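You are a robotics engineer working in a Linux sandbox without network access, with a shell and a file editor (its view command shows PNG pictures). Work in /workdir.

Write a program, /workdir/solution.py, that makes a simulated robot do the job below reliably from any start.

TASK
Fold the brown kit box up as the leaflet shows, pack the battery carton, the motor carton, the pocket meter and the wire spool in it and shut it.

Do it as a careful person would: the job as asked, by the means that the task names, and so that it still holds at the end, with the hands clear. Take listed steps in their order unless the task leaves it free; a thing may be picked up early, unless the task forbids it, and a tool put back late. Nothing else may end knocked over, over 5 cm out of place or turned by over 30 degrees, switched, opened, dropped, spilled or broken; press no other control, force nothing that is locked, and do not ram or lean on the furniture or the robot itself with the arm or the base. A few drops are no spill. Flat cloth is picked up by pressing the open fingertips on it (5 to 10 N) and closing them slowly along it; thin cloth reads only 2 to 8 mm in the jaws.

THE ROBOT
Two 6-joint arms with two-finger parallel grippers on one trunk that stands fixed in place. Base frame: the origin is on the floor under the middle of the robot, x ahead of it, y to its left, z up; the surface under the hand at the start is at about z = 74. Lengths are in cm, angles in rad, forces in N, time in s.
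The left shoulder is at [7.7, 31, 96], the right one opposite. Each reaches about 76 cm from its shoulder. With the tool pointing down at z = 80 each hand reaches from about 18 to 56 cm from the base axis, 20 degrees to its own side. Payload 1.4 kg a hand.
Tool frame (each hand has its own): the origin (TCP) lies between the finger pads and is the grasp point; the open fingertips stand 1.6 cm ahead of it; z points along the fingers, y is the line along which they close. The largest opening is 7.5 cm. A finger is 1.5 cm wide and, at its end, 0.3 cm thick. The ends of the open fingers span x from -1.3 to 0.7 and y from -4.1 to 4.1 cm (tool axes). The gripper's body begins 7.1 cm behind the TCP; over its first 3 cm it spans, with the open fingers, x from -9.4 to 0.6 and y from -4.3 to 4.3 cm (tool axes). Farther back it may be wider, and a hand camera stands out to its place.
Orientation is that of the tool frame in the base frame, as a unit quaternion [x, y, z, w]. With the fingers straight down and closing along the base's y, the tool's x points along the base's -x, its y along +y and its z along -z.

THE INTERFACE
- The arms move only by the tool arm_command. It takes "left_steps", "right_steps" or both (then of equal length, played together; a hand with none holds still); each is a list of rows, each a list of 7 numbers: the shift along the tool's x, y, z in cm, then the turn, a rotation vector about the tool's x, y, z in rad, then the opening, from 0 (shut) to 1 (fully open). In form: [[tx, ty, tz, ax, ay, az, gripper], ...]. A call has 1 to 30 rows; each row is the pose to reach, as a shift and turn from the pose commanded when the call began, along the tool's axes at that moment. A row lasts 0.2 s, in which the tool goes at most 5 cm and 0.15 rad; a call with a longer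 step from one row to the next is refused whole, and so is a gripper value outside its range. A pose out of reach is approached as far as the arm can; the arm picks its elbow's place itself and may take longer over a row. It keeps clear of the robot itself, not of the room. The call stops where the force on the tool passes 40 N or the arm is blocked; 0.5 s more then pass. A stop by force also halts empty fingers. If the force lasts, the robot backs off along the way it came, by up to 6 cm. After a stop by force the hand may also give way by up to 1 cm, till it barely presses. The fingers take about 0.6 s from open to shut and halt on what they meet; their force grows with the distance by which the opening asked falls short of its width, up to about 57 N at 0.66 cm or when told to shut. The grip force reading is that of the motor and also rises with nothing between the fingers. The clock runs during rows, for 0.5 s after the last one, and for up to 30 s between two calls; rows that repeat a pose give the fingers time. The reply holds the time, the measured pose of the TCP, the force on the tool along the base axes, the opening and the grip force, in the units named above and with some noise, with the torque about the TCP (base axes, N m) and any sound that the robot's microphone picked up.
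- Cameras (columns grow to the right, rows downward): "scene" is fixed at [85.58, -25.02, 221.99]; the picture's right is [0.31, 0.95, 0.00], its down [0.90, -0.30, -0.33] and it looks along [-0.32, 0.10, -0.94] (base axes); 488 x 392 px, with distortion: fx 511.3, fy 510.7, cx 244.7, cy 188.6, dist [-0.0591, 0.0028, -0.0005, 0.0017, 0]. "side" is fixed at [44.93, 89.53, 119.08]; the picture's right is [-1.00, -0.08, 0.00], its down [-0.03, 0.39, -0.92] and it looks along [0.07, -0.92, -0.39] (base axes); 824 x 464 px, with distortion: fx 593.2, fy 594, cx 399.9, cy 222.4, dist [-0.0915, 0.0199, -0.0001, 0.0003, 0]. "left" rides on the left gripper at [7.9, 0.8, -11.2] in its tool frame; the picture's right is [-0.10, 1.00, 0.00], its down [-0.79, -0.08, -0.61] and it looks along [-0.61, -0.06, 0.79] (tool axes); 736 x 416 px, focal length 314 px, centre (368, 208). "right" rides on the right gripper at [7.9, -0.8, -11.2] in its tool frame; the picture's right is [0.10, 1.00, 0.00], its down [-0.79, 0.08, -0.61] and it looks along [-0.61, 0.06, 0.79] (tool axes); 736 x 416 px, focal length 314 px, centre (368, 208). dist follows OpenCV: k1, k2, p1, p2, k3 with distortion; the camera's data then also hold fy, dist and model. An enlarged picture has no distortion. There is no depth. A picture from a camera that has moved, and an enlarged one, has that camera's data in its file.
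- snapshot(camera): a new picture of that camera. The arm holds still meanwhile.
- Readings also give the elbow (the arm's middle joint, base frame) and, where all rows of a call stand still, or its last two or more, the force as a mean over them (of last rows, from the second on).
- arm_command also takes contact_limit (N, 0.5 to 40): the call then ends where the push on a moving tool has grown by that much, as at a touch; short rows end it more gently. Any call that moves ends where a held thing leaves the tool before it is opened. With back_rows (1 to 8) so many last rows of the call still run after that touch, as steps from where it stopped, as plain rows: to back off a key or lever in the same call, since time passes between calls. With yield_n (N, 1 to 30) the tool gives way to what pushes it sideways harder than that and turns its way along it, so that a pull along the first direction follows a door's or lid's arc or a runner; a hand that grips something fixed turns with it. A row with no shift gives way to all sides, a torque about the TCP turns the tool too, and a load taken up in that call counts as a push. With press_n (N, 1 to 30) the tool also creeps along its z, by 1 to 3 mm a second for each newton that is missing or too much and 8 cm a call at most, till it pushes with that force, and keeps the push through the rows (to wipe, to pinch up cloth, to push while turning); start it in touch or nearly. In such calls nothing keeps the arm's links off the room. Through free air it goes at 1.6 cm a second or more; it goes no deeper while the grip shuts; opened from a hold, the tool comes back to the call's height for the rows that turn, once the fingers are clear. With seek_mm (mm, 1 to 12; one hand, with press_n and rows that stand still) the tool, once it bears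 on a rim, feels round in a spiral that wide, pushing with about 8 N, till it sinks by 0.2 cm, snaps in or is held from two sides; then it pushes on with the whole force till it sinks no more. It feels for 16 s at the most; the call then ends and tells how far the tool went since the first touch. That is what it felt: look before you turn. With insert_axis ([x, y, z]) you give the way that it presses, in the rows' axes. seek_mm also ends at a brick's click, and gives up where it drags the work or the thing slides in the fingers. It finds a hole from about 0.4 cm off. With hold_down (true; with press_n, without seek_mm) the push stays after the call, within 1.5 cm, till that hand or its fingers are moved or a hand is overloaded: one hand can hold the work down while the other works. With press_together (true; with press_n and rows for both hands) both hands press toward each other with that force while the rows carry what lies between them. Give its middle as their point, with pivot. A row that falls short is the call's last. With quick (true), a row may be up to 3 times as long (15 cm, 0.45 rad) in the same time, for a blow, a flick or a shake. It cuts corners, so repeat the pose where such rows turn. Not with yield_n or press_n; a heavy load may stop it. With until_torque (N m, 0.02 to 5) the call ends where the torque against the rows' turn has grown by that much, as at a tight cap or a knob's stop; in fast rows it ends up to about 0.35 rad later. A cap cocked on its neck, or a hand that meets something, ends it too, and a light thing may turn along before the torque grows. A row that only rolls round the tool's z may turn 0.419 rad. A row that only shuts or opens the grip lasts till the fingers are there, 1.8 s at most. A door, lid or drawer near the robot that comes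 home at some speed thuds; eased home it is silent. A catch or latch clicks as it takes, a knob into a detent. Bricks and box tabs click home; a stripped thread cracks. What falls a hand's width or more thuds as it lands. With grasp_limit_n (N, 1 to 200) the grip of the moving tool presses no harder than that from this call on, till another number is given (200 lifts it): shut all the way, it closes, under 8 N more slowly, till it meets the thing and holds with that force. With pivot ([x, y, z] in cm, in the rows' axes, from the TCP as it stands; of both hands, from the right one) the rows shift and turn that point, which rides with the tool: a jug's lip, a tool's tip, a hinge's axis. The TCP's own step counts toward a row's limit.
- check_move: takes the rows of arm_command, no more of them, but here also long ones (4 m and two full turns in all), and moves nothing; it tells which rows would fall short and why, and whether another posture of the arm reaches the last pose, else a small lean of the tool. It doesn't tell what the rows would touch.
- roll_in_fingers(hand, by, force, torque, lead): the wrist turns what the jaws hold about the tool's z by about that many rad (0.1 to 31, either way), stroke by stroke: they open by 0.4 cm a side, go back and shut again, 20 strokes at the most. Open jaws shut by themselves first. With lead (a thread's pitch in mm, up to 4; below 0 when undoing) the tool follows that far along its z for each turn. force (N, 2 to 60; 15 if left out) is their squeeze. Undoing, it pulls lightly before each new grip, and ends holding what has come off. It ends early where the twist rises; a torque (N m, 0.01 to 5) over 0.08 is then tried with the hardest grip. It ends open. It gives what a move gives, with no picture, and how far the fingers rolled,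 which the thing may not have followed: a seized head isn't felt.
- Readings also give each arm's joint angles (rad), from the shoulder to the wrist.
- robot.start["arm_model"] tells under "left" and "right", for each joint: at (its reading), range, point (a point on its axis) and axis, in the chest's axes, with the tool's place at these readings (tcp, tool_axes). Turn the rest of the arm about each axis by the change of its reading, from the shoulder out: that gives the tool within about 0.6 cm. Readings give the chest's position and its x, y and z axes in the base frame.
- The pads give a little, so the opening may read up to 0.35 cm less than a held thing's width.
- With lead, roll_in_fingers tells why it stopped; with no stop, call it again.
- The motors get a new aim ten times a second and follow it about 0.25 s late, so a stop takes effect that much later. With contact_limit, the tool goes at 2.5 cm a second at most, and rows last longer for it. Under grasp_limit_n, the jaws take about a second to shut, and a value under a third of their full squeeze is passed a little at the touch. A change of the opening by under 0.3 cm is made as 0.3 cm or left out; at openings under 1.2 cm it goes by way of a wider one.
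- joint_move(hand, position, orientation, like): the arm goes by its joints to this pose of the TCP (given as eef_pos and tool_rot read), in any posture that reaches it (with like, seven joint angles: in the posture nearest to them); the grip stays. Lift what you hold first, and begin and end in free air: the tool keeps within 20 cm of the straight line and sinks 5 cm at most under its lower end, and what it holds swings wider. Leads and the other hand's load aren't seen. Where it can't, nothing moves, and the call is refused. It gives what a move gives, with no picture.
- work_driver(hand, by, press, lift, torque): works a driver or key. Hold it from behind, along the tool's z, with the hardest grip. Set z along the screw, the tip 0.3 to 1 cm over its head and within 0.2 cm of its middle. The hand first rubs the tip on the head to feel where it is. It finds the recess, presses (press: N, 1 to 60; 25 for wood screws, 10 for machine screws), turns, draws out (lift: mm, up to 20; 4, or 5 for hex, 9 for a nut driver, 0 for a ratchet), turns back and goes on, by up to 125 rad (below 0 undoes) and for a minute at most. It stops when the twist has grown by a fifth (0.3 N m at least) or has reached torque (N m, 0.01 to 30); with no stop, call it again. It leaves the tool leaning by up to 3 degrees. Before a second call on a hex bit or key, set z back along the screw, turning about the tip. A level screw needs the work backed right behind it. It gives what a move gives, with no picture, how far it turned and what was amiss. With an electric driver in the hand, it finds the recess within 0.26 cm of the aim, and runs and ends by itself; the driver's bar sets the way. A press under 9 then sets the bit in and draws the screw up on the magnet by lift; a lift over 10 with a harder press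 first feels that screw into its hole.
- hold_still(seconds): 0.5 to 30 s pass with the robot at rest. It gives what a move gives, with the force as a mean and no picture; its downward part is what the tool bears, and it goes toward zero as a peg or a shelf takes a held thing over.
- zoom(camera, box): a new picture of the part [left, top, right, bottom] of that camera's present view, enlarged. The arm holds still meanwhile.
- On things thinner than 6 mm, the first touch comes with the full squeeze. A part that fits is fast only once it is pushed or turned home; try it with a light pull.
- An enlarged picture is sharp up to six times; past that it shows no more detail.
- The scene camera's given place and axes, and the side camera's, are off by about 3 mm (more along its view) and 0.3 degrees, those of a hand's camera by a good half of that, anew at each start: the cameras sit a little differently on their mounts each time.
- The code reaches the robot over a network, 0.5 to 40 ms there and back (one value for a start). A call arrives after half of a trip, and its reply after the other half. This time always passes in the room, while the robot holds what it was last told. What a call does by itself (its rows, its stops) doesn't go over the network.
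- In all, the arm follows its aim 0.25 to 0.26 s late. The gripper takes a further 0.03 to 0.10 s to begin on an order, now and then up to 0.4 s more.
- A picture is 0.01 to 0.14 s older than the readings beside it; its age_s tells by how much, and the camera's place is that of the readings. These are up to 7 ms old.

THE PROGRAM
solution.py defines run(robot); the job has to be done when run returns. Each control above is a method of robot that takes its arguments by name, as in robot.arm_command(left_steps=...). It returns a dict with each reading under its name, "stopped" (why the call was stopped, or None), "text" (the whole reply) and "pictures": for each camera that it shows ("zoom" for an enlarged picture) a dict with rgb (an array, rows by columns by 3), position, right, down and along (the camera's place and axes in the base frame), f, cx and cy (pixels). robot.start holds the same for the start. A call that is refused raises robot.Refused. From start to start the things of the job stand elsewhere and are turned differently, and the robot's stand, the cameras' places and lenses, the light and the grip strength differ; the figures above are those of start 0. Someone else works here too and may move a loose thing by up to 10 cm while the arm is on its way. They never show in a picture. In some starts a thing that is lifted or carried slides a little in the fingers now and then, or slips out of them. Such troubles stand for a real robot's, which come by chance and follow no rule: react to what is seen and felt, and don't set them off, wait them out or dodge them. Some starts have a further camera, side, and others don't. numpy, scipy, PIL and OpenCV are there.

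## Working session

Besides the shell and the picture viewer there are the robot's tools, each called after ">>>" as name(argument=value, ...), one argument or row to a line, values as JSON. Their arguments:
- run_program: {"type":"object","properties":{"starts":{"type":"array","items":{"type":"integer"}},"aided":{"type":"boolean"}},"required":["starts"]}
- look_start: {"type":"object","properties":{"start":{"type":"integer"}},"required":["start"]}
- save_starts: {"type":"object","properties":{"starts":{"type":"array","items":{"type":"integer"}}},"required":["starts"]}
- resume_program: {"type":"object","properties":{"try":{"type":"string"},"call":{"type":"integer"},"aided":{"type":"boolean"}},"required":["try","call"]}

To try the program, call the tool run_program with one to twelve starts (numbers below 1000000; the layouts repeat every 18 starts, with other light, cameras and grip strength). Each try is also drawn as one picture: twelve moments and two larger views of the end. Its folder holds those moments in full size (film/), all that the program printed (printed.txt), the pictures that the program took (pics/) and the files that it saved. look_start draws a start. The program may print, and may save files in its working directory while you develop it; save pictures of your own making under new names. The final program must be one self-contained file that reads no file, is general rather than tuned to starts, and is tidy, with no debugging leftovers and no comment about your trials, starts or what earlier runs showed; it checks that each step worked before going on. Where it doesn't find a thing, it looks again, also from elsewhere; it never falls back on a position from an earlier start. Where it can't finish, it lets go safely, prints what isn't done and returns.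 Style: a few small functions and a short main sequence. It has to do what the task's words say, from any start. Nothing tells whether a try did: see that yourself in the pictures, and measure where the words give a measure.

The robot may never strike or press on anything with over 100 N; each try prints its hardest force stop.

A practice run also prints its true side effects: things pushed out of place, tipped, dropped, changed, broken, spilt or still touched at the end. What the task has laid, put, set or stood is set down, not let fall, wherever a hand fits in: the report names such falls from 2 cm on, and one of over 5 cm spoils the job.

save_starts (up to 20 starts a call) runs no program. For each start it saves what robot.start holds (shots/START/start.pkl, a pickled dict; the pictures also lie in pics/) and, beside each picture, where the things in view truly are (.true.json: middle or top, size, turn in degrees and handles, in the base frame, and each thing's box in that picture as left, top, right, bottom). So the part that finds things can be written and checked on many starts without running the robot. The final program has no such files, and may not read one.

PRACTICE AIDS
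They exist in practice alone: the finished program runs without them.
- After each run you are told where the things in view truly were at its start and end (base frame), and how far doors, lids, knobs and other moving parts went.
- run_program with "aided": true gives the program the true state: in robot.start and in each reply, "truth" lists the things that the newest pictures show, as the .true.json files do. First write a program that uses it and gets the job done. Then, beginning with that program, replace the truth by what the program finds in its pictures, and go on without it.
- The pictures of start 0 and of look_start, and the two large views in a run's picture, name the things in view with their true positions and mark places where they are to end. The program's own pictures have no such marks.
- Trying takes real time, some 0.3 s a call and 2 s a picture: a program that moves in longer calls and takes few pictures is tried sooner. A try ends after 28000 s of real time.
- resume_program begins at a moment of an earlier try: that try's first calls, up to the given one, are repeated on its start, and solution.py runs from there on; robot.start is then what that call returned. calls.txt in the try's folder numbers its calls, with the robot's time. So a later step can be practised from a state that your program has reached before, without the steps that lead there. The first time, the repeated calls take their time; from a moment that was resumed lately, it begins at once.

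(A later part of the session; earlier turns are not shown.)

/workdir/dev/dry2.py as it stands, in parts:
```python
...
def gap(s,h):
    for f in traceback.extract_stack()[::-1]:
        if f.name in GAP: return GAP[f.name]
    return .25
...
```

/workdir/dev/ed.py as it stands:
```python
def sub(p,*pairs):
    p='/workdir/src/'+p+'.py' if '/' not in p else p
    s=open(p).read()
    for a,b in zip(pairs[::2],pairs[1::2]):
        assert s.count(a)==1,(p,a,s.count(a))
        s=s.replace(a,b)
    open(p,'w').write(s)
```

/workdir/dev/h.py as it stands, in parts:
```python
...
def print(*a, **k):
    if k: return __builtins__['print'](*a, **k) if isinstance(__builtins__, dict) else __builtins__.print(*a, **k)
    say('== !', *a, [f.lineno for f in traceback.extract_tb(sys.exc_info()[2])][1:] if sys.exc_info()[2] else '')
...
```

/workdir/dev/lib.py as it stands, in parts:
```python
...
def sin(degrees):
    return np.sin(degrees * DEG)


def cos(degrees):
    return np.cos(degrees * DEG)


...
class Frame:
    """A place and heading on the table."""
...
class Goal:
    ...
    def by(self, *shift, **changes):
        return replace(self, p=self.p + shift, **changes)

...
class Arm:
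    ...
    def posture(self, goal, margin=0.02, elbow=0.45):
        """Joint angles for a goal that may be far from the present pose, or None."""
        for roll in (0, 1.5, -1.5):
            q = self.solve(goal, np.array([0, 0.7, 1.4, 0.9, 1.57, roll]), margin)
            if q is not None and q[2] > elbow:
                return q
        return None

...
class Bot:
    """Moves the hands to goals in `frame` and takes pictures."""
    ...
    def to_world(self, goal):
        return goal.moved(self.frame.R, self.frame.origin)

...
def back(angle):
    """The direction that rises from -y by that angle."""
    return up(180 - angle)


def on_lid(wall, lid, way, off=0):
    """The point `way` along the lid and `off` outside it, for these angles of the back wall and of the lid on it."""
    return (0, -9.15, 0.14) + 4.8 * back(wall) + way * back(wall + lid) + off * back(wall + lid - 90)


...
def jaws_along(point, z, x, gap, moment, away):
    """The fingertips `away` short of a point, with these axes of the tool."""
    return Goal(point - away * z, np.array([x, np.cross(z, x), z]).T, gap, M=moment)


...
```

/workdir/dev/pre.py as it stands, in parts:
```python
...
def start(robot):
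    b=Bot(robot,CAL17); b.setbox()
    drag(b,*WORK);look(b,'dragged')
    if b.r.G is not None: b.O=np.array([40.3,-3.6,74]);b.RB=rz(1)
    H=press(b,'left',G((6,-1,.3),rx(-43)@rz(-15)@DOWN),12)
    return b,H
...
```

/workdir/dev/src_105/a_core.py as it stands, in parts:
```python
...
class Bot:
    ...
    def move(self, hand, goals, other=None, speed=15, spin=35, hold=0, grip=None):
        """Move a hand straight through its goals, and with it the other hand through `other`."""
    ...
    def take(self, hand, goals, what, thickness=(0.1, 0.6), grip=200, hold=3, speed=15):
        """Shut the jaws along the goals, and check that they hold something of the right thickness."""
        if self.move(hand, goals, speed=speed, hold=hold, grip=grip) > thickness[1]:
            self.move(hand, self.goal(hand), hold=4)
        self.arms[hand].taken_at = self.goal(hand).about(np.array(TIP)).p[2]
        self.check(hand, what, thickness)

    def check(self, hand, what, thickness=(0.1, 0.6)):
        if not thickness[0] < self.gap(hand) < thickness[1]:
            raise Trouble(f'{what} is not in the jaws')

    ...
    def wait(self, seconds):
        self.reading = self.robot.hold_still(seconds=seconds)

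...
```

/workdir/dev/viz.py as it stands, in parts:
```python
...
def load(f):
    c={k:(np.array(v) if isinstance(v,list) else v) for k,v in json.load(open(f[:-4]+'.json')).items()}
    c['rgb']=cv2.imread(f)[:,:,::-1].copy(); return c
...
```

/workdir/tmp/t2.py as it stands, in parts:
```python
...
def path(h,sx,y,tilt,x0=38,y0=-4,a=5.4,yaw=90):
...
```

```bash
cd /workdir && ./B final && cat > tmp/w.py <<'E'
import sys,pickle;sys.path.insert(0,'/workdir/dev')
from lib import *
class R: Refused=ValueError
r=R();r.start=pickle.load(open('/workdir/shots/17/start.pkl','rb'));bot=Bot(r)
arm=bot.arms['right'];print(arm.limits)
wall,lid,sx=37,10,-1
along, inward = back(wall + lid), back(wall + lid + 90)
def wing(angle, gap=0, moment=0, away=0):
    out = sx * cos(angle) * X + sin(angle) * inward
    return jaws_along(on_lid(wall, lid, 13.5) + sx * 8.23 * X + 2.5 * out, -cos(15) * along - sin(15) * out,
                      sin(15) * along - cos(15) * out, gap, moment * np.cross(sx * X, inward), away)
for place in [(43,10,-6),(43,10,-15),(43,10,5),(43,14,-6),(40,10,-6),(46,10,-6),(43,6,-6),(43,14,-20)]:
    bot.frame=Frame(*place);o=''
    for first in (0,15,30,152):
        b=wing(first,7,away=3.8)
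        for g in (b.by(*-4*inward),wing(first)):
            q=arm.posture(bot.to_world(g))
            if q is None: o+=' %d:None'%first
            else:
                m=np.minimum(q-arm.limits[:,0],arm.limits[:,1]-q);o+=' %d:J%d %.2f'%(first,m.argmin()+1,m.min())
    print(place,o)
E
python3 tmp/w.py
```

```text
[[-2.58309  3.01942]
 [-1.53589  2.05949]
 [ 0.03491  3.05433]
 [-1.53589  1.53589]
 [ 0.03491  3.10669]
 [-2.05949  2.05949]]
(43, 10, -6)  0:None 0:None 15:None 15:J6 0.13 30:J6 0.23 30:J6 0.39 152:J4 0.47 152:J4 0.59
(43, 10, -15)  0:None 0:J3 0.13 15:J3 0.15 15:J3 0.27 30:J3 0.29 30:J3 0.42 152:J4 0.71 152:J4 0.83
(43, 10, 5)  0:None 0:None 15:None 15:None 30:None 30:None 152:J4 0.14 152:J4 0.26
(43, 14, -6)  0:None 0:None 15:J6 0.13 15:J6 0.25 30:J3 0.39 30:J6 0.50 152:J4 0.55 152:J4 0.65
(40, 10, -6)  0:None 0:None 15:J6 0.03 15:J6 0.22 30:J3 0.28 30:J3 0.36 152:J4 0.53 152:J4 0.66
(46, 10, -6)  0:None 0:None 15:None 15:J6 0.06 30:J6 0.16 30:J6 0.32 152:J4 0.40 152:J4 0.51
(43, 6, -6)  0:None 0:None 15:None 15:None 30:J6 0.02 30:J6 0.24 152:J4 0.39 152:J4 0.51
(43, 14, -20)  0:J3 0.13 0:J3 0.30 15:J3 0.28 15:J3 0.44 30:J3 0.42 30:J3 0.58 152:J3 0.89 152:J5 0.95
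```

```bash
cd /workdir && python3 - <<'E'
import sys;sys.path.insert(0,'dev')
from ed import sub
sub('f_lid','''    bot.take('right', [wing(first, 1.5), wing(first)], 'a wing')
    for angles in ((30, 45, 60, 75, 90), (105, 120, 135, 152)):
        bot.move('right', [wing(angle, 0, 35) for angle in angles])
    bot.wait(3)
    bot.move('right', [wing(135, 0, 25), wing(115, 0, 10), wing(95)])
    bot.check('right', 'a wing')
    bot.move('right', wing(92, 2.5), hold=2)
    bot.move('right', wing(92, 2.5, away=5.5))
''','''    bot.take('right', [wing(first, 1.5), wing(first)], 'a wing', (0.1, 1.1))
    if bot.gap('right') > 0.3:
        bot.move('right', [wing(angle, 0, 35) for angle in (30, 45, 60, 75)], hold=5)
        bot.take('right', [wing(55, 0, 15), wing(35), wing(35, 2), wing(35, 2), wing(35)], 'a wing', (0.1, 0.45))
    for angles in ((45, 60, 75, 90), (105, 120, 135, 150, 160)):
        bot.move('right', [wing(angle, 0, 35) for angle in angles])
    bot.wait(3)
    bot.move('right', [wing(140, 0, 25), wing(120, 0, 10), wing(100)])
    bot.check('right', 'a wing')
    bot.move('right', wing(96, 2.5), hold=2)
    bot.move('right', wing(96, 2.5, away=5.5))
''')
E
./B final; python3 dev/dry2.py fold_wings fold_flap; ONCE=1 ./B none 105 fold_wings
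```

```text
35.0 fold_wing plate2.5:1374
39.0 fold_wing plate2.5:1374
105_start55 366
105_start63 385
105_start56 377
105_start57 395
105_start64 409
105_start77 387
105_start60 382
```

>>> resume_program(
  try="105_start57",
  call=395,
  aided=true,
)

```text
start 57: the program ran to its end; ended at 1077 s after 144 calls; force stops 0; side effects: none; picture: runs/106_start57/film.png
truly, at the start (base frame, cm): brown kit box middle [48.1, -15.3, 74.1], turned -175.0 degrees; battery carton middle [38.4, 19.2, 74.8], turned 78.0 degrees; brown kit box inside top [48.1, -15.5, 74.3], turned -175.0 degrees; motor carton middle [42.7, 9.0, 75.1], turned -166.0 degrees; pocket meter middle [55.1, 16.1, 75.0], turned 149.0 degrees; wire spool middle [55.1, 24.9, 75.0], turned -73.0 degrees; brown kit box right front ear middle [36.0, -4.6, 74.1], turned to -0.0 degrees (shut 90.0, open 0.0); brown kit box right side middle [37.0, -16.3, 74.1], turned to 0.0 degrees (shut 90.0, open 0.0); brown kit box front wall middle [47.0, -3.8, 74.1], turned to -0.0 degrees (shut 90.0, open 0.0); brown kit box wall top middle [46.8, -1.1, 74.1], turned to -0.0 degrees (shut 90.0, open 0.0); brown kit box right back ear middle [38.1, -27.8, 74.1], turned to 0.0 degrees (shut 90.0, open 0.0); brown kit box inner wall middle [46.5, 1.6, 74.1], turned to 0.0 degrees (shut 90.0, open 0.0); brown kit box back wall middle [49.1, -26.8, 74.1], turned to -0.0 degrees (shut 90.0, open 0.0); brown kit box left front ear middle [58.0, -2.6, 74.1], turned to -0.0 degrees (shut 90.0, open 0.0); brown kit box right lid wing middle [40.1, -39.1, 74.1], turned to 0.0 degrees (shut 90.0, open 0.0); brown kit box left side middle [59.1, -14.3, 74.1], turned to 0.0 degrees (shut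 90.0, open 0.0)
truly, at the end (base frame, cm): brown kit box middle [40.8, 1.3, 74.1], turned 169.0 degrees; battery carton middle [43.7, -2.0, 75.1], turned 168.0 degrees; brown kit box inside top [40.7, 1.2, 74.3], turned 169.0 degrees; motor carton middle [37.0, -0.7, 75.4], turned 168.0 degrees; pocket meter middle [45.2, 4.2, 75.3], turned 169.0 degrees; wire spool middle [37.8, 5.8, 75.3], turned -19.0 degrees
truly, parts that move: brown kit box right front ear turns from 90 (shut) to 0 (open) degrees: -0 at the start, -76.3 to 147 on the way, 89.6 at the end; brown kit box right side turns from 90 (shut) to 0 (open) degrees: 0 at the start, 0 to 160.2 on the way, 89.9 at the end; brown kit box front wall turns from 90 (shut) to 0 (open) degrees: -0 at the start, -0 to 90.6 on the way, 89.4 at the end; brown kit box wall top turns from 90 (shut) to 0 (open) degrees: -0 at the start, -0.4 to 96.8 on the way, 85.8 at the end; brown kit box right back ear turns from 90 (shut) to 0 (open) degrees: 0 at the start, -76.2 to 161.9 on the way, 89.6 at the end; brown kit box inner wall turns from 90 (shut) to 0 (open) degrees: 0 at the start, -0.2 to 109.7 on the way, 93.3 at the end; brown kit box back wall turns from 90 (shut) to 0 (open) degrees: -0 at the start, -1.7 to 90.6 on the way, 88.2 at the end; brown kit box left front ear turns from 90 (shut) to 0 (open) degrees: -0 at the start, -0 to 148.7 on the way, 89.6 at the end
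```

```bash
cd /workdir && ./S 106_start57 fold_wings 1 28 150; ./V 106 "== [!FED]|!! " 170 10
```

```text
== fold_wings call 395 t=800
#396 carry_tray:1295 BW=40 FW=90 IW=90 LBE=91 LFE=90 LS=89 RBE=92 RFE=90 RS=90 WT=90 B-0.2,0.6,0 y1 t0 |r g00 25.2,-52.0,19.9 e0.2,0,-0.1 F1,-1,-0
#397 carry_tray:1300  B-0.1,0.4,0.1 |l g0.86 0,9.2,1.1 e0,0.4,-0.2 F-4,3,1
#398 carry_tray:1302  |l g0.86 0.1,9.1,0.8 e0.1,0.3,-0.1 F-3,-2,9
== lid (37, 11) 38 11 2
#400 fold_wing:1374 L=11 b~39 |r g7.01 10.7,-22.3,12.9 e0,-0.2,-0.2 F2,0,0
#401 fold_wing:1375  b~37 |r g0.22 10.6,-22.3,12.9 e-0.1,-0.2,-0.1 F0,-1,-0
#402 fold_wing:1380 LLWg=89 b~36 |r g0.22 8.4,-20.1,14.9 e0.2,0.1,0.1 F1,2,1
#403 fold_wing:1380 LLWg=157 LF=-16 b~36 |r g0.22 6.0,-21.3,13.7 e0.1,0,0 F5,4,-0
#404 fold_wing:1381 wait  b~36
#405 fold_wing:1382 LLWg=100 LF=-5 b~36 |r g0.22 8.0,-20.2,14.8 e0.2,0,0.1 F-3,-1,-2
#406 fold_wing:1384 LLWg=90 b~36 |r g2.50 8.0,-20.3,14.7 e0.1,-0.1,0 F-1,-1,0
#407 fold_wing:1385  b~36 |r g2.50 7.9,-22.9,19.4 e0.1,-0.2,-0.2 F-3,-1,-2
#408 carry_tray:1295 BW=37 |r g2.50 25.1,-52.1,20 e0.1,-0.1,0 F-1,1,-1
#409 carry_tray:1300  B0,-0.1,0.2 y1 t1 |l g0.86 0,8.9,1.3 e0,0.1,0 F4,0,-2
#410 carry_tray:1302  |l g0.86 0.1,9.1,0.8 e0.1,0.3,-0.1 F5,-2,9
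== lid (37, 8) 37 11 -5
#412 fold_wing:1374  b~37 |r g7.01 -10.1,-21.7,13.7 e0.3,-0.1,0.3 F-1,-4,1
#413 fold_wing:1375 RLWg=20 b~38 |r g0.58 -10.3,-21.7,13.5 e0.1,-0.1,0.1 F0,0,-1
#414 fold_wing:1377 RLWg=67 b~37 |r g0.58 -9.3,-21.2,14.1 e-0.4,-0.3,-0.2 F-1,-1,-1
#415 fold_wing:1378 RLWg=35 b~37 |r g0.19 -10.2,-21.6,13.4 e0,-0.1,-0.1 F1,0,-0
#416 fold_wing:1380 RLWg=90 b~37 |r g0.22 -8.4,-21.0,14.2 e-0.2,-0.2,-0.1 F-7,-2,-2
#417 fold_wing:1380 LF=-15 RLWg=153 b~34 |r g0.26 -6.0,-22.4,13.1 e-0.1,-0.4,-0.1 F-6,-1,2
#418 fold_wing:1381 wait  b~34
#419 fold_wing:1382 L=8 LF=-5 RLWg=101 b~36 |r g0.19 -7.8,-21.0,14.1 e-0.1,-0.3,-0.2 F8,2,1
#420 fold_wing:1384 RLWg=88 b~36 |r g2.50 -7.9,-20.8,14.4 e0,-0.1,0 F2,1,0
#421 fold_wing:1385  b~37 |r g2.50 -7.9,-23.7,18.9 e-0.1,-0.2,-0.2 F-3,-1,-3
== fold_flap call 421 t=868
--- 106_start57
== DONE call 539 t=0
== END BW=88 FW=89 IW=93 LBE=91 LFE=90 LLWg=89 LS=90 L=94 LF=86 RBE=90 RFE=90 RLWg=88 RS=90 WT=86
```

```bash
cd /workdir && sed -i 's/(105, 120, 135, 150, 160)/(105, 120, 135, 148, 158)/' src/f_lid.py && ./B
```

```text
(no output)
```

>>> run_program(
  starts=[101,103,104,105,106,107,111],
  aided=true,
)

```text
start 101: the program ran to its end; ended at 1072 s after 544 calls; force stops 0; side effects: none; picture: runs/107_start101/film.png
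truly, at the start (base frame, cm): brown kit box middle [33.2, -18.1, 74.1], turned 168.0 degrees; battery carton middle [31.3, 26.1, 74.8], turned -29.0 degrees; brown kit box inside top [33.1, -18.3, 74.3], turned 168.0 degrees; motor carton middle [49.2, 16.4, 75.1], turned 85.0 degrees; pocket meter middle [23.2, 21.0, 75.0], turned -104.0 degrees; wire spool middle [42.1, 26.5, 75.0], turned -67.0 degrees; brown kit box right front ear middle [24.9, -4.3, 74.1], turned to -0.0 degrees (shut 90.0, open 0.0); brown kit box front wall middle [35.7, -6.8, 74.1], turned to -0.0 degrees (shut 90.0, open 0.0); brown kit box wall top middle [36.3, -4.1, 74.1], turned to -0.0 degrees (shut 90.0, open 0.0); brown kit box right side middle [22.4, -15.7, 74.1], turned to 0.0 degrees (shut 90.0, open 0.0); brown kit box inner wall middle [36.9, -1.5, 74.1], turned to 0.0 degrees (shut 90.0, open 0.0); brown kit box left front ear middle [46.5, -9.0, 74.1], turned to -0.0 degrees (shut 90.0, open 0.0); brown kit box right back ear middle [19.9, -27.0, 74.1], turned to 0.0 degrees (shut 90.0, open 0.0); brown kit box left side middle [44.0, -20.5, 74.1], turned to 0.0 degrees (shut 90.0, open 0.0); brown kit box back wall middle [30.7, -29.4, 74.1], turned to -0.0 degrees (shut 90.0, open 0.0); brown kit box left back ear middle [41.5, -31.7, 74.1], turned to 0.0 degrees (shut 90.0, open 0.0)
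truly, at the end (base frame, cm): brown kit box middle [41.2, 1.6, 74.1], turned 168.0 degrees; battery carton middle [44.1, -2.3, 75.1], turned -13.0 degrees; brown kit box inside top [41.2, 1.4, 74.3], turned 168.0 degrees; motor carton middle [37.5, -1.0, 75.4], turned 168.0 degrees; pocket meter middle [45.7, 4.0, 75.3], turned 166.0 degrees; wire spool middle [38.7, 5.6, 75.3], turned -42.0 degrees; leaflet middle [60.4, -27.0, 87.3], turned -105.0 degrees
truly, parts that move: brown kit box right front ear turns from 90 (shut) to 0 (open) degrees: -0 at the start, -29.1 to 151.7 on the way, 89.6 at the end; brown kit box front wall turns from 90 (shut) to 0 (open) degrees: -0 at the start, -0 to 90.7 on the way, 89.4 at the end; brown kit box wall top turns from 90 (shut) to 0 (open) degrees: -0 at the start, -0.2 to 98.3 on the way, 87 at the end; brown kit box right side turns from 90 (shut) to 0 (open) degrees: 0 at the start, 0 to 147.1 on the way, 89.5 at the end; brown kit box inner wall turns from 90 (shut) to 0 (open) degrees: 0 at the start, -0.2 to 107.7 on the way, 92.1 at the end; brown kit box left front ear turns from 90 (shut) to 0 (open) degrees: -0 at the start, -0 to 148.6 on the way, 89.6 at the end; brown kit box right back ear turns from 90 (shut) to 0 (open) degrees: 0 at the start, -29.1 to 156.8 on the way, 91.1 at the end; brown kit box left side turns from 90 (shut) to 0 (open) degrees: 0 at the start, 0 to 123 on the way, 89.5 at the end

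start 103: the program ran to its end; ended at 1069 s after 525 calls; force stops 2, the hardest at 40 N; side effects: none; picture: runs/107_start103/film.png
truly, at the start (base frame, cm): brown kit box middle [34.2, -22.4, 74.1], turned -177.0 degrees; battery carton middle [43.1, 24.6, 74.8], turned -74.0 degrees; brown kit box inside top [34.2, -22.5, 74.3], turned -177.0 degrees; motor carton middle [49.6, 5.6, 75.1], turned 162.0 degrees; pocket meter middle [56.4, -2.9, 75.0], turned 51.0 degrees; wire spool middle [39.0, 3.7, 75.0], turned 50.0 degrees; brown kit box front wall middle [33.5, -10.8, 74.1], turned to -0.0 degrees (shut 90.0, open 0.0); brown kit box right front ear middle [22.5, -11.3, 74.1], turned to -0.0 degrees (shut 90.0, open 0.0); brown kit box right side middle [23.2, -23.0, 74.1], turned to 0.0 degrees (shut 90.0, open 0.0); brown kit box wall top middle [33.4, -8.1, 74.1], turned to -0.0 degrees (shut 90.0, open 0.0); brown kit box inner wall middle [33.2, -5.4, 74.1], turned to 0.0 degrees (shut 90.0, open 0.0); brown kit box left front ear middle [44.6, -10.0, 74.1], turned to -0.0 degrees (shut 90.0, open 0.0); brown kit box left side middle [45.3, -21.7, 74.1], turned to 0.0 degrees (shut 90.0, open 0.0); brown kit box back wall middle [34.9, -33.9, 74.1], turned to -0.0 degrees (shut 90.0, open 0.0); brown kit box right back ear middle [23.9, -34.5, 74.1], turned to 0.0 degrees (shut 90.0, open 0.0); brown kit box left back ear middle [45.9, -33.2, 74.1], turned to 0.0 degrees (shut 90.0, open 0.0)
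truly, at the end (base frame, cm): brown kit box middle [40.8, 1.6, 74.1], turned 169.0 degrees; battery carton middle [43.3, -2.2, 75.1], turned -10.0 degrees; brown kit box inside top [40.8, 1.4, 74.3], turned 169.0 degrees; motor carton middle [36.8, -0.8, 75.4], turned 171.0 degrees; pocket meter middle [44.4, 4.5, 75.3], turned 170.0 degrees; wire spool middle [37.9, 5.6, 75.3], turned 87.0 degrees
truly, parts that move: brown kit box front wall turns from 90 (shut) to 0 (open) degrees: -0 at the start, -0 to 90.6 on the way, 89.5 at the end; brown kit box right front ear turns from 90 (shut) to 0 (open) degrees: -0 at the start, -71.3 to 151.4 on the way, 89.6 at the end; brown kit box right side turns from 90 (shut) to 0 (open) degrees: 0 at the start, 0 to 158.7 on the way, 89.9 at the end; brown kit box wall top turns from 90 (shut) to 0 (open) degrees: -0 at the start, -0.2 to 97.4 on the way, 88.3 at the end; brown kit box inner wall turns from 90 (shut) to 0 (open) degrees: 0 at the start, -0.1 to 108.9 on the way, 91.9 at the end; brown kit box left front ear turns from 90 (shut) to 0 (open) degrees: -0 at the start, -0 to 151 on the way, 89.6 at the end; brown kit box left side turns from 90 (shut) to 0 (open) degrees: 0 at the start, 0 to 121.1 on the way, 89.6 at the end; brown kit box back wall turns from 90 (shut) to 0 (open) degrees: -0 at the start, -1.2 to 90.5 on the way, 87.5 at the end

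start 104: the program ran to its end; ended at 1022 s after 515 calls; force stops 0; side effects: none; picture: runs/107_start104/film.png
truly, at the start (base frame, cm): brown kit box middle [38.2, -7.8, 74.1], turned -159.0 degrees; battery carton middle [39.6, 31.0, 74.8], turned -26.0 degrees; brown kit box inside top [38.2, -8.0, 74.3], turned -159.0 degrees; motor carton middle [60.0, 31.2, 75.1], turned -1.0 degrees; pocket meter middle [28.5, 21.5, 75.0], turned -148.0 degrees; wire spool middle [45.6, 14.9, 75.0], turned 102.0 degrees; brown kit box right side middle [27.9, -11.9, 74.1], turned to 0.0 degrees (shut 90.0, open 0.0); brown kit box front wall middle [34.0, 3.0, 74.1], turned to -0.0 degrees (shut 90.0, open 0.0); brown kit box right front ear middle [23.6, -0.9, 74.1], turned to -0.0 degrees (shut 90.0, open 0.0); brown kit box wall top middle [33.0, 5.5, 74.1], turned to -0.0 degrees (shut 90.0, open 0.0); brown kit box back wall middle [42.4, -18.6, 74.1], turned to -0.0 degrees (shut 90.0, open 0.0); brown kit box right back ear middle [32.1, -22.6, 74.1], turned to 0.0 degrees (shut 90.0, open 0.0); brown kit box inner wall middle [32.0, 8.0, 74.1], turned to 0.0 degrees (shut 90.0, open 0.0); brown kit box left side middle [48.5, -3.8, 74.1], turned to 0.0 degrees (shut 90.0, open 0.0); brown kit box left front ear middle [44.2, 7.1, 74.1], turned to -0.0 degrees (shut 90.0, open 0.0); brown kit box left back ear middle [52.6, -14.6, 74.1], turned to 0.0 degrees (shut 90.0, open 0.0)
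truly, at the end (base frame, cm): brown kit box middle [41.5, 1.6, 74.1], turned 168.0 degrees; battery carton middle [44.4, -2.3, 75.1], turned -12.0 degrees; brown kit box inside top [41.5, 1.5, 74.3], turned 168.0 degrees; motor carton middle [37.8, -0.9, 75.4], turned -12.0 degrees; pocket meter middle [45.7, 4.2, 75.3], turned 167.0 degrees; wire spool middle [38.8, 5.6, 75.3], turned 137.0 degrees
truly, parts that move: brown kit box right side turns from 90 (shut) to 0 (open) degrees: 0 at the start, 0 to 146.8 on the way, 89.5 at the end; brown kit box front wall turns from 90 (shut) to 0 (open) degrees: -0 at the start, -0 to 90.6 on the way, 89.4 at the end; brown kit box right front ear turns from 90 (shut) to 0 (open) degrees: -0 at the start, -27.9 to 150.6 on the way, 89.6 at the end; brown kit box wall top turns from 90 (shut) to 0 (open) degrees: -0 at the start, -0.2 to 97.4 on the way, 87.3 at the end; brown kit box back wall turns from 90 (shut) to 0 (open) degrees: -0 at the start, -1.2 to 90.6 on the way, 88.4 at the end; brown kit box right back ear turns from 90 (shut) to 0 (open) degrees: 0 at the start, -27.9 to 160 on the way, 90.2 at the end; brown kit box inner wall turns from 90 (shut) to 0 (open) degrees: 0 at the start, -0.2 to 109.2 on the way, 91.9 at the end; brown kit box left side turns from 90 (shut) to 0 (open) degrees: 0 at the start, 0 to 121.2 on the way, 89.5 at the end

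start 105: the program ran to its end; ended at 1090 s after 543 calls; force stops 0; side effects: none; picture: runs/107_start105/film.png
truly, at the start (base frame, cm): brown kit box middle [40.6, -18.7, 74.1], turned 178.0 degrees; battery carton middle [52.1, 2.3, 74.8], turned -162.0 degrees; brown kit box inside top [40.6, -18.8, 74.3], turned 178.0 degrees; motor carton middle [38.0, 8.8, 75.1], turned 42.0 degrees; pocket meter middle [44.1, 23.1, 75.0], turned 67.0 degrees; wire spool middle [58.5, 10.2, 75.0], turned -153.0 degrees; brown kit box right side middle [29.6, -18.3, 74.1], turned to 0.0 degrees (shut 90.0, open 0.0); brown kit box right front ear middle [29.9, -6.6, 74.1], turned to -0.0 degrees (shut 90.0, open 0.0); brown kit box front wall middle [41.0, -7.1, 74.1], turned to -0.0 degrees (shut 90.0, open 0.0); brown kit box wall top middle [41.1, -4.4, 74.1], turned to -0.0 degrees (shut 90.0, open 0.0); brown kit box inner wall middle [41.1, -1.7, 74.1], turned to 0.0 degrees (shut 90.0, open 0.0); brown kit box right back ear middle [29.3, -29.9, 74.1], turned to 0.0 degrees (shut 90.0, open 0.0); brown kit box back wall middle [40.3, -30.2, 74.1], turned to -0.0 degrees (shut 90.0, open 0.0); brown kit box left side middle [51.7, -19.0, 74.1], turned to 0.0 degrees (shut 90.0, open 0.0); brown kit box left front ear middle [52.0, -7.3, 74.1], turned to -0.0 degrees (shut 90.0, open 0.0); brown kit box left back ear middle [51.3, -30.5, 74.1], turned to 0.0 degrees (shut 90.0, open 0.0)
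truly, at the end (base frame, cm): brown kit box middle [40.4, 1.8, 74.1], turned 169.0 degrees; battery carton middle [43.3, -1.9, 75.1], turned 170.0 degrees; brown kit box inside top [40.4, 1.6, 74.3], turned 169.0 degrees; motor carton middle [36.6, -0.6, 75.4], turned -10.0 degrees; pocket meter middle [44.8, 4.5, 75.3], turned -11.0 degrees; wire spool middle [37.9, 5.7, 75.3], turned -128.0 degrees
truly, parts that move: brown kit box right side turns from 90 (shut) to 0 (open) degrees: 0 at the start, 0 to 142.7 on the way, 89.5 at the end; brown kit box right front ear turns from 90 (shut) to 0 (open) degrees: -0 at the start, -18.3 to 148.9 on the way, 89.6 at the end; brown kit box front wall turns from 90 (shut) to 0 (open) degrees: -0 at the start, -0 to 90.6 on the way, 89.4 at the end; brown kit box wall top turns from 90 (shut) to 0 (open) degrees: -0 at the start, -0 to 96.8 on the way, 86.2 at the end; brown kit box inner wall turns from 90 (shut) to 0 (open) degrees: 0 at the start, 0 to 107.6 on the way, 92.9 at the end; brown kit box right back ear turns from 90 (shut) to 0 (open) degrees: 0 at the start, -18.3 to 163 on the way, 92 at the end; brown kit box back wall turns from 90 (shut) to 0 (open) degrees: -0 at the start, -1 to 90.7 on the way, 89.4 at the end; brown kit box left side turns from 90 (shut) to 0 (open) degrees: 0 at the start, 0 to 119.7 on the way, 89.5 at the end

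start 106: the program ran to its end; ended at 1042 s after 531 calls; force stops 1, the hardest at 40 N; side effects: none; picture: runs/107_start106/film.png
truly, at the start (base frame, cm): brown kit box middle [29.8, -16.7, 74.1], turned -176.0 degrees; battery carton middle [23.9, 9.4, 74.8], turned 91.0 degrees; brown kit box inside top [29.8, -16.9, 74.3], turned -176.0 degrees; motor carton middle [43.0, 13.0, 75.1], turned -10.0 degrees; pocket meter middle [23.7, 19.3, 75.0], turned 61.0 degrees; wire spool middle [33.2, 16.3, 75.0], turned -122.0 degrees; brown kit box front wall middle [29.0, -5.2, 74.1], turned to -0.0 degrees (shut 90.0, open 0.0); brown kit box wall top middle [28.8, -2.4, 74.1], turned to -0.0 degrees (shut 90.0, open 0.0); brown kit box left front ear middle [40.0, -4.2, 74.1], turned to -0.0 degrees (shut 90.0, open 0.0); brown kit box left side middle [40.9, -15.9, 74.1], turned to 0.0 degrees (shut 90.0, open 0.0); brown kit box inner wall middle [28.6, 0.3, 74.1], turned to 0.0 degrees (shut 90.0, open 0.0); brown kit box right front ear middle [18.0, -5.8, 74.1], turned to -0.0 degrees (shut 90.0, open 0.0); brown kit box right side middle [18.8, -17.5, 74.1], turned to 0.0 degrees (shut 90.0, open 0.0); brown kit box back wall middle [30.6, -28.3, 74.1], turned to -0.0 degrees (shut 90.0, open 0.0); brown kit box left back ear middle [41.6, -27.4, 74.1], turned to 0.0 degrees (shut 90.0, open 0.0); brown kit box right back ear middle [19.6, -29.0, 74.1], turned to 0.0 degrees (shut 90.0, open 0.0)
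truly, at the end (base frame, cm): brown kit box middle [41.7, 0.3, 74.1], turned 169.0 degrees; battery carton middle [38.0, -2.3, 75.1], turned 168.0 degrees; brown kit box inside top [41.7, 0.1, 74.3], turned 169.0 degrees; motor carton middle [44.6, -3.5, 75.4], turned -11.0 degrees; pocket meter middle [45.9, 2.8, 75.3], turned -11.0 degrees; wire spool middle [39.1, 4.1, 75.3], turned 173.0 degrees
truly, parts that move: brown kit box front wall turns from 90 (shut) to 0 (open) degrees: -0 at the start, -0 to 90.6 on the way, 89.4 at the end; brown kit box wall top turns from 90 (shut) to 0 (open) degrees: -0 at the start, -0.2 to 97.6 on the way, 87.7 at the end; brown kit box left front ear turns from 90 (shut) to 0 (open) degrees: -0 at the start, -0.2 to 149.9 on the way, 89.6 at the end; brown kit box left side turns from 90 (shut) to 0 (open) degrees: 0 at the start, 0 to 129.3 on the way, 89.6 at the end; brown kit box inner wall turns from 90 (shut) to 0 (open) degrees: 0 at the start, -0.1 to 109.5 on the way, 91.5 at the end; brown kit box right front ear turns from 90 (shut) to 0 (open) degrees: -0 at the start, -68.9 to 147.9 on the way, 89.6 at the end; brown kit box right side turns from 90 (shut) to 0 (open) degrees: 0 at the start, 0 to 158 on the way, 90 at the end; brown kit box back wall turns from 90 (shut) to 0 (open) degrees: -0 at the start, -1.3 to 90.5 on the way, 87.8 at the end

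start 107: the program ran to its end; ended at 1134 s after 550 calls; force stops 0; side effects: none; picture: runs/107_start107/film.png
truly, at the start (base frame, cm): brown kit box middle [40.8, 5.0, 74.1], turned -178.0 degrees; battery carton middle [63.6, 24.4, 74.8], turned -121.0 degrees; brown kit box inside top [40.9, 4.9, 74.3], turned -178.0 degrees; motor carton middle [29.4, 28.1, 75.1], turned -89.0 degrees; pocket meter middle [60.7, 7.6, 75.0], turned 176.0 degrees; wire spool middle [37.8, 31.6, 75.0], turned 59.0 degrees; brown kit box right back ear middle [30.1, -6.8, 74.1], turned to 0.0 degrees (shut 90.0, open 0.0); brown kit box right side middle [29.8, 4.7, 74.1], turned to 0.0 degrees (shut 90.0, open 0.0); brown kit box right front ear middle [29.5, 16.5, 74.1], turned to -0.0 degrees (shut 90.0, open 0.0); brown kit box inner wall middle [40.4, 22.0, 74.1], turned to 0.0 degrees (shut 90.0, open 0.0); brown kit box wall top middle [40.5, 19.3, 74.1], turned to -0.0 degrees (shut 90.0, open 0.0); brown kit box front wall middle [40.5, 16.6, 74.1], turned to -0.0 degrees (shut 90.0, open 0.0); brown kit box back wall middle [41.2, -6.5, 74.1], turned to -0.0 degrees (shut 90.0, open 0.0); brown kit box right lid wing middle [31.4, -18.2, 74.1], turned to 0.0 degrees (shut 90.0, open 0.0); brown kit box lid middle [41.5, -17.6, 74.1], turned to 0.0 degrees (shut 90.0, open 0.0); brown kit box left front ear middle [51.6, 17.1, 74.1], turned to -0.0 degrees (shut 90.0, open 0.0)
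truly, at the end (base frame, cm): brown kit box middle [40.5, 1.8, 74.1], turned 170.0 degrees; battery carton middle [43.3, -2.2, 75.1], turned -100.0 degrees; brown kit box inside top [40.4, 1.6, 74.3], turned 170.0 degrees; motor carton middle [36.7, -0.6, 75.4], turned -11.0 degrees; pocket meter middle [44.9, 4.4, 75.3], turned 170.0 degrees; wire spool middle [37.8, 5.9, 75.3], turned 100.0 degrees
truly, parts that move: brown kit box right back ear turns from 90 (shut) to 0 (open) degrees: 0 at the start, -73.5 to 162 on the way, 89.5 at the end; brown kit box right side turns from 90 (shut) to 0 (open) degrees: 0 at the start, 0 to 159.4 on the way, 90 at the end; brown kit box right front ear turns from 90 (shut) to 0 (open) degrees: -0 at the start, -73.5 to 146.6 on the way, 89.6 at the end; brown kit box inner wall turns from 90 (shut) to 0 (open) degrees: 0 at the start, -0.1 to 109.1 on the way, 91.7 at the end; brown kit box wall top turns from 90 (shut) to 0 (open) degrees: -0 at the start, -0.1 to 97.5 on the way, 87.4 at the end; brown kit box front wall turns from 90 (shut) to 0 (open) degrees: -0 at the start, -0 to 90.6 on the way, 89.4 at the end; brown kit box back wall turns from 90 (shut) to 0 (open) degrees: -0 at the start, -1.1 to 90.6 on the way, 88.3 at the end; brown kit box right lid wing turns from 90 (shut) to 0 (open) degrees: 0 at the start, 0 to 152.6 on the way, 87.8 at the end

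start 111: the program ran to its end; ended at 1030 s after 526 calls; force stops 1, the hardest at 40 N; side effects: none; picture: runs/107_start111/film.png
truly, at the start (base frame, cm): brown kit box middle [48.1, -15.3, 74.1], turned -175.0 degrees; battery carton middle [38.4, 19.2, 74.8], turned 78.0 degrees; brown kit box inside top [48.1, -15.5, 74.3], turned -175.0 degrees; motor carton middle [42.7, 9.0, 75.1], turned -166.0 degrees; pocket meter middle [55.1, 16.2, 75.0], turned 149.0 degrees; wire spool middle [55.1, 24.9, 75.0], turned -73.0 degrees; brown kit box right front ear middle [36.0, -4.6, 74.1], turned to -0.0 degrees (shut 90.0, open 0.0); brown kit box right side middle [37.0, -16.3, 74.1], turned to 0.0 degrees (shut 90.0, open 0.0); brown kit box front wall middle [47.0, -3.8, 74.1], turned to -0.0 degrees (shut 90.0, open 0.0); brown kit box wall top middle [46.8, -1.0, 74.1], turned to -0.0 degrees (shut 90.0, open 0.0); brown kit box inner wall middle [46.5, 1.6, 74.1], turned to 0.0 degrees (shut 90.0, open 0.0); brown kit box right back ear middle [38.1, -27.8, 74.1], turned to 0.0 degrees (shut 90.0, open 0.0); brown kit box back wall middle [49.1, -26.8, 74.1], turned to -0.0 degrees (shut 90.0, open 0.0); brown kit box left front ear middle [58.0, -2.6, 74.1], turned to -0.0 degrees (shut 90.0, open 0.0); brown kit box left side middle [59.1, -14.3, 74.1], turned to 0.0 degrees (shut 90.0, open 0.0); brown kit box right lid wing middle [40.1, -39.1, 74.1], turned to 0.0 degrees (shut 90.0, open 0.0)
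truly, at the end (base frame, cm): brown kit box middle [38.1, -9.7, 74.1], turned -179.0 degrees; battery carton middle [47.6, 29.1, 74.8], turned 179.0 degrees; brown kit box inside top [38.1, -9.9, 74.3], turned -179.0 degrees; motor carton middle [40.8, 29.3, 75.1], turned 179.0 degrees; pocket meter middle [33.5, 29.4, 75.0], turned -179.0 degrees; wire spool middle [54.3, 29.1, 75.0], turned 23.0 degrees; brown kit box lid flap middle [38.9, -42.9, 74.2], turned to 0.1 degrees (shut 90.0, open 0.0); brown kit box right lid wing middle [28.6, -32.9, 74.2], turned to 0.3 degrees (shut 90.0, open 0.0); brown kit box lid middle [38.6, -32.3, 74.2], turned to -0.0 degrees (shut 90.0, open 0.0); brown kit box left lid wing middle [48.7, -32.4, 74.2], turned to 0.4 degrees (shut 90.0, open 0.0); brown kit box right back ear middle [32.1, -18.9, 76.8], turned to 85.6 degrees (shut 90.0, open 0.0); brown kit box back wall middle [38.4, -21.3, 74.2], turned to 0.0 degrees (shut 90.0, open 0.0); brown kit box left back ear middle [45.3, -18.3, 77.3], turned to 91.1 degrees (shut 90.0, open 0.0)
truly, parts that move: brown kit box right front ear turns from 90 (shut) to 0 (open) degrees: -0 at the start, -76.4 to 150.8 on the way, 85.3 at the end; brown kit box right side turns from 90 (shut) to 0 (open) degrees: 0 at the start, 0 to 160.3 on the way, 85.1 at the end; brown kit box front wall turns from 90 (shut) to 0 (open) degrees: -0 at the start, -0 to 90.6 on the way, 14.9 at the end; brown kit box wall top turns from 90 (shut) to 0 (open) degrees: -0 at the start, -0.2 to 103.1 on the way, 66.7 at the end; brown kit box inner wall turns from 90 (shut) to 0 (open) degrees: 0 at the start, -1.9 to 18.4 on the way, 0.5 at the end; brown kit box right back ear turns from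 90 (shut) to 0 (open) degrees: 0 at the start, -76.3 to 158.1 on the way, 85.6 at the end; brown kit box back wall turns from 90 (shut) to 0 (open) degrees: -0 at the start, -1.8 to 1.4 on the way, 0 at the end; brown kit box left front ear turns from 90 (shut) to 0 (open) degrees: -0 at the start, -0 to 145.7 on the way, 65.8 at the end
```

```bash
cd /workdir; ./V 107 "== [!FED]|!! " 150 14; ./S 107_start111 fold_front 1 34 160
```

```text
--- 107_start101
#242 !!  row 7 (right hand): the held thing left the tool
#370 !!  row 4 (left hand): the held thing left the tool
#377 !! ['heard: click, click'] None
== DONE call 544 t=0
== END BW=89 FW=89 IW=92 LBE=92 LFE=90 LLWg=89 LS=90 L=93 LF=87 RBE=91 RFE=90 RLWg=88 RS=90 WT=87
--- 107_start103
#177 !!  row 3 (right hand): the force on the tool passed its limit at 40 N (the readings are from after the stop)
#204 !!  row 4 (right hand): the force on the tool passed its limit at 40 N (the readings are from after the stop)
#358 !! ['heard: click, click'] None
== DONE call 525 t=0
== END BW=88 FW=90 IW=92 LBE=90 LFE=90 LLWg=89 LS=90 L=95 LF=84 RBE=89 RFE=90 RLWg=88 RS=90 WT=88
--- 107_start104
#348 !! ['heard: click, click'] None
== DONE call 515 t=0
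== END BW=88 FW=89 IW=92 LBE=91 LFE=90 LLWg=88 LS=90 L=94 LF=86 RBE=90 RFE=90 RLWg=88 RS=90 WT=87
--- 107_start105
#362 !!  row 4 (left hand): the held thing left the tool
#363 !! [] stopped (left hand): the held thing left the tool
#367 !!  row 4 (left hand): the held thing left the tool
#374 !! ['heard: click, click'] None
== DONE call 543 t=0
== END BW=89 FW=89 IW=93 LBE=92 LFE=90 LLWg=89 LS=90 L=93 LF=87 RBE=92 RFE=90 RLWg=88 RS=90 WT=86
--- 107_start106
#181 !!  row 3 (right hand): the force on the tool passed its limit at 40 N (the readings are from after the stop)
#354 !!  row 4 (left hand): the held thing left the tool
#361 !! ['heard: click, click'] None
== DONE call 531 t=0
== END BW=88 FW=89 IW=92 LBE=90 LFE=90 LLWg=88 LS=90 L=94 LF=85 RBE=89 RFE=90 RLWg=88 RS=90 WT=88
--- 107_start107
#251 !!  row 13 (right hand): the held thing left the tool
#373 !!  row 4 (left hand): the held thing left the tool
#380 !! ['heard: click, click'] None
== DONE call 550 t=0
== END BW=88 FW=89 IW=92 LBE=91 LFE=90 LLWg=89 LS=90 L=94 LF=86 RBE=90 RFE=90 RLWg=88 RS=90 WT=87
--- 107_start111
== ! fold_front: the doubled front wall is not in the jaws [1266, 1238, 283, 287]
== ! fold_front: the doubled front wall is not in the jaws [1266, 1238, 283, 287]
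#462 !!  row 4 (left hand): the force on the tool passed its limit at 40 N (the readings are from after the stop)
== ! fold_front: the doubled front wall is not in the jaws [1266, 1238, 283, 287]
== ! fold_front: the doubled front wall is not in the jaws [1266, 1238, 283, 287]
== FAIL fold_front GivenUp()  [('attempt', 1524)]
== END BW=0 FW=15 IW=0 LBE=91 LFE=66 LLWg=0 LS=70 L=0 LF=0 RBE=86 RFE=85 RLWg=0 RS=85 WT=67
== fold_front call 336 t=684
#342 get_under_fr:1192  |l g00 1.1,22.7,8.1 e0.1,0.1,0.1 F0,0,0
#343 get_under_fr:1192  |l g00 1.1,22.7,1.1 e0.1,0.1,0 F-1,0,2
#344 get_under_fr:1193  |r g3.01 -8.7,2.0,7.2 e0,0,0.2 F-1,0,0
#345 get_under_fr:1193  |r g3.01 -8.6,2.0,2.5 e0.2,0,0.2 F-2,-1,3
#346 get_under_fr:1194  |r g0.24 -8.8,2.0,2.3 e-0.1,0,0 F-2,0,-0
#347 get_under_fr:1195 RS=80 B-0.2,-0.2,1.5 y0 t7 |r g0.24 -9.0,1.8,4.9 e-0.3,-0.2,-0.2 F-1,0,-2
#348 get_under_fr:1197  B-0.4,-0.9,1.5 y-1 t7 |l g00 1.2,18.1,0 e0.2,0.5,-0.3 F0,2,2
#349 get_under_fr:1199 FW=4 RS=86 B-0.3,-0.8,0.4 y-1 t2 |r g0.24 -9.2,1.4,2.8 e-0.5,-0.6,-0.2 F0,-1,1
#350 get_under_fr:1200  B-0.4,-1.1,0.1 y-1 t0 |r g3.04 -8.9,1.7,2.9 e-0.1,-0.3,-0.1 F0,-1,1
#351 hold_far_sid:1209  B-0.4,-1.1,0.1 y-1 t0 |r g3.04 -8.7,1.8,7.8 e0,-0.3,-0.2 F2,1,-2
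#352 hold_far_sid:1209  B-0.4,-1.1,0.1 y-1 t0 |r g7.49 3.6,-0.1,8.2 e-0.1,-0.1,0.2 F-3,0,0
#353 hold_far_sid:1209  B-0.4,-1.1,0.1 y-1 t0 |r g7.49 3.8,0,1.6 e0.1,0,0.3 F-1,0,1
#354 hold_far_sid:1210  B-0.4,-1.1,0 y-1 t0 |r g7.49 3.5,-0.3,0.2 e-0.2,-0.3,-0.1 F4,0,10
#355 hold_far_sid:1211 LS=86 B-0.1,-1.1,0 y-1 t0 |r g5.14 3.7,-0.3,0.1 e0,-0.3,-0.2 F1,-1,17
#356 roll_front_o:1237 FW=30 IW=8 WT=9 B-0.1,-1.1,0 y-1 t0 |l g0.77 1.1,16.2,4.8 e0.1,-0.6,0.9 F0,1,-2 |r g5.14 3.8,-0.3,0.2 e0.1,-0.3,-0.1 F0,-3,18
#357 roll_front_o:1237 FW=36 IW=5 WT=6 B-0.1,-1.1,0 y-1 t0 |l g3.50 0.9,14.4,5.2 e-0.1,-0.5,0.5 F1,2,-1 |r g5.14 3.7,-0.3,0.1 e0,-0.3,-0.2 F-2,-3,18
#358 roll_front_o:1237 FW=56 LFE=85 B-0.1,-1.1,0 y-1 t0 |l g4.41 0.8,11.1,4.8 e-0.2,0,-0.1 F0,4,4 |r g5.14 3.7,-0.3,0.1 e0,-0.3,-0.2 F-1,-2,17
#359 roll_front_o:1237 FW=81 IW=1 LFE=88 RFE=89 WT=2 B-0.1,-1.1,0 y-1 t0 |l g4.65 0.8,8.5,4.9 e-0.2,-0.8,0.6 F-3,5,8 |r g5.14 3.7,-0.2,0.1 e0,-0.2,-0.2 F-2,-4,1
#360 roll_front_o:1237 FW=78 B-0.1,-1.1,0 y-1 t0 |l g4.65 0.6,8.8,4.7 e-0.4,-0.5,0.4 F0,4,8 |r g5.14 3.8,-0.3,0.2 e0.1,-0.3,-0.1 F0,-1,17
#361 roll_front_o:1237 FW=51 LFE=84 RFE=86 B-0.1,-1.1,0 y-1 t0 |l g4.38 -1.1,11.2,1.2 e-2.1,1.9,-3.1 F-3,3,-1 |r g5.14 3.7,-0.3,0.1 e0,-0.3,-0.2 F-1,0,18
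#362 roll_front_o:1237 FW=61 B-0.1,-1.1,0 y-1 t0 |l g4.38 -0.6,11.7,1.8 e-1.6,2.4,-2.5 F-7,6,1 |r g5.14 3.7,-0.4,0.1 e0,-0.4,-0.2 F1,0,18
#363 roll_front_o:1237 FW=69 IW=4 LFE=87 WT=4 B-0.1,-1.1,0 y-1 t0 |l g3.81 -0.2,11.1,1.8 e-1.2,1.8,-1.8 F-3,5,2 |r g5.14 3.7,-0.4,0.1 e0,-0.4,-0.2 F0,0,18
#364 roll_front_o:1237  B-0.1,-1.1,0 y-1 t0 |l g3.39 -0.1,10.9,1.8 e-1.1,1.5,-0.9 F1,0,3 |r g5.14 3.7,-0.4,0.1 e0,-0.4,-0.2 F-1,-1,17
#365 roll_front_o:1237 FW=57 IW=14 WT=14 B-0.1,-1.1,0 y-1 t0 |l g3.74 -0.1,11.1,1.2 e-1.1,1.7,-0.8 F3,0,11 |r g5.14 3.7,-0.3,0.1 e0,-0.3,-0.2 F-1,-2,18
#366 roll_front_o:1237 FW=41 IW=18 LFE=83 WT=33 B-0.1,-1.1,0 y-1 t0 |l g3.78 -0.1,11.9,0.1 e-1.1,2.5,-0.2 F-2,4,18 |r g5.14 3.7,-0.3,0.1 e0,-0.3,-0.2 F-1,-1,18
#367 roll_front_o:1237 FW=50 IW=11 WT=25 B-0.1,-1.1,0 y-1 t0 |l g3.33 0,11.0,1.0 e-1.0,1.6,0.6 F8,-3,3 |r g5.14 3.7,-0.3,0.1 e0,-0.3,-0.2 F-1,-1,19
#368 roll_front_o:1238 FW=54 WT=22 B-0.1,-1.1,0 y-1 t0 |l g3.33 0,10,1.2 e-1.0,0.6,0.8 F0,1,3
#369 roll_front_o:1238  B-0.1,-1.2,0 y-1 t0 |l g3.33 0,10,1.2 e-1.0,0.6,0.8 F0,2,3
== ! fold_front: the doubled front wall is not in the jaws [1266, 1238, 283, 287]
#383 slide_box:998 FW=46 |r g7.31 -3.1,-4.1,6.6 e-0.1,-0.1,0.1 F-2,-1,0
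#384 slide_box:998  |r g7.31 -2.9,-4.1,1.4 e0.1,-0.1,0.1 F5,2,-1
#385 slide_box:999 FW=43 B-1.3,3.4,0 |r g7.35 -4.3,0.6,0.2 e0.2,0.1,-0.1 F-1,-3,7
#386 slide_box:1000  B-1.3,3.4,0 |r g7.31 -4.3,0.5,0.2 e0,-0.1,-0.1 F-6,-3,3
```

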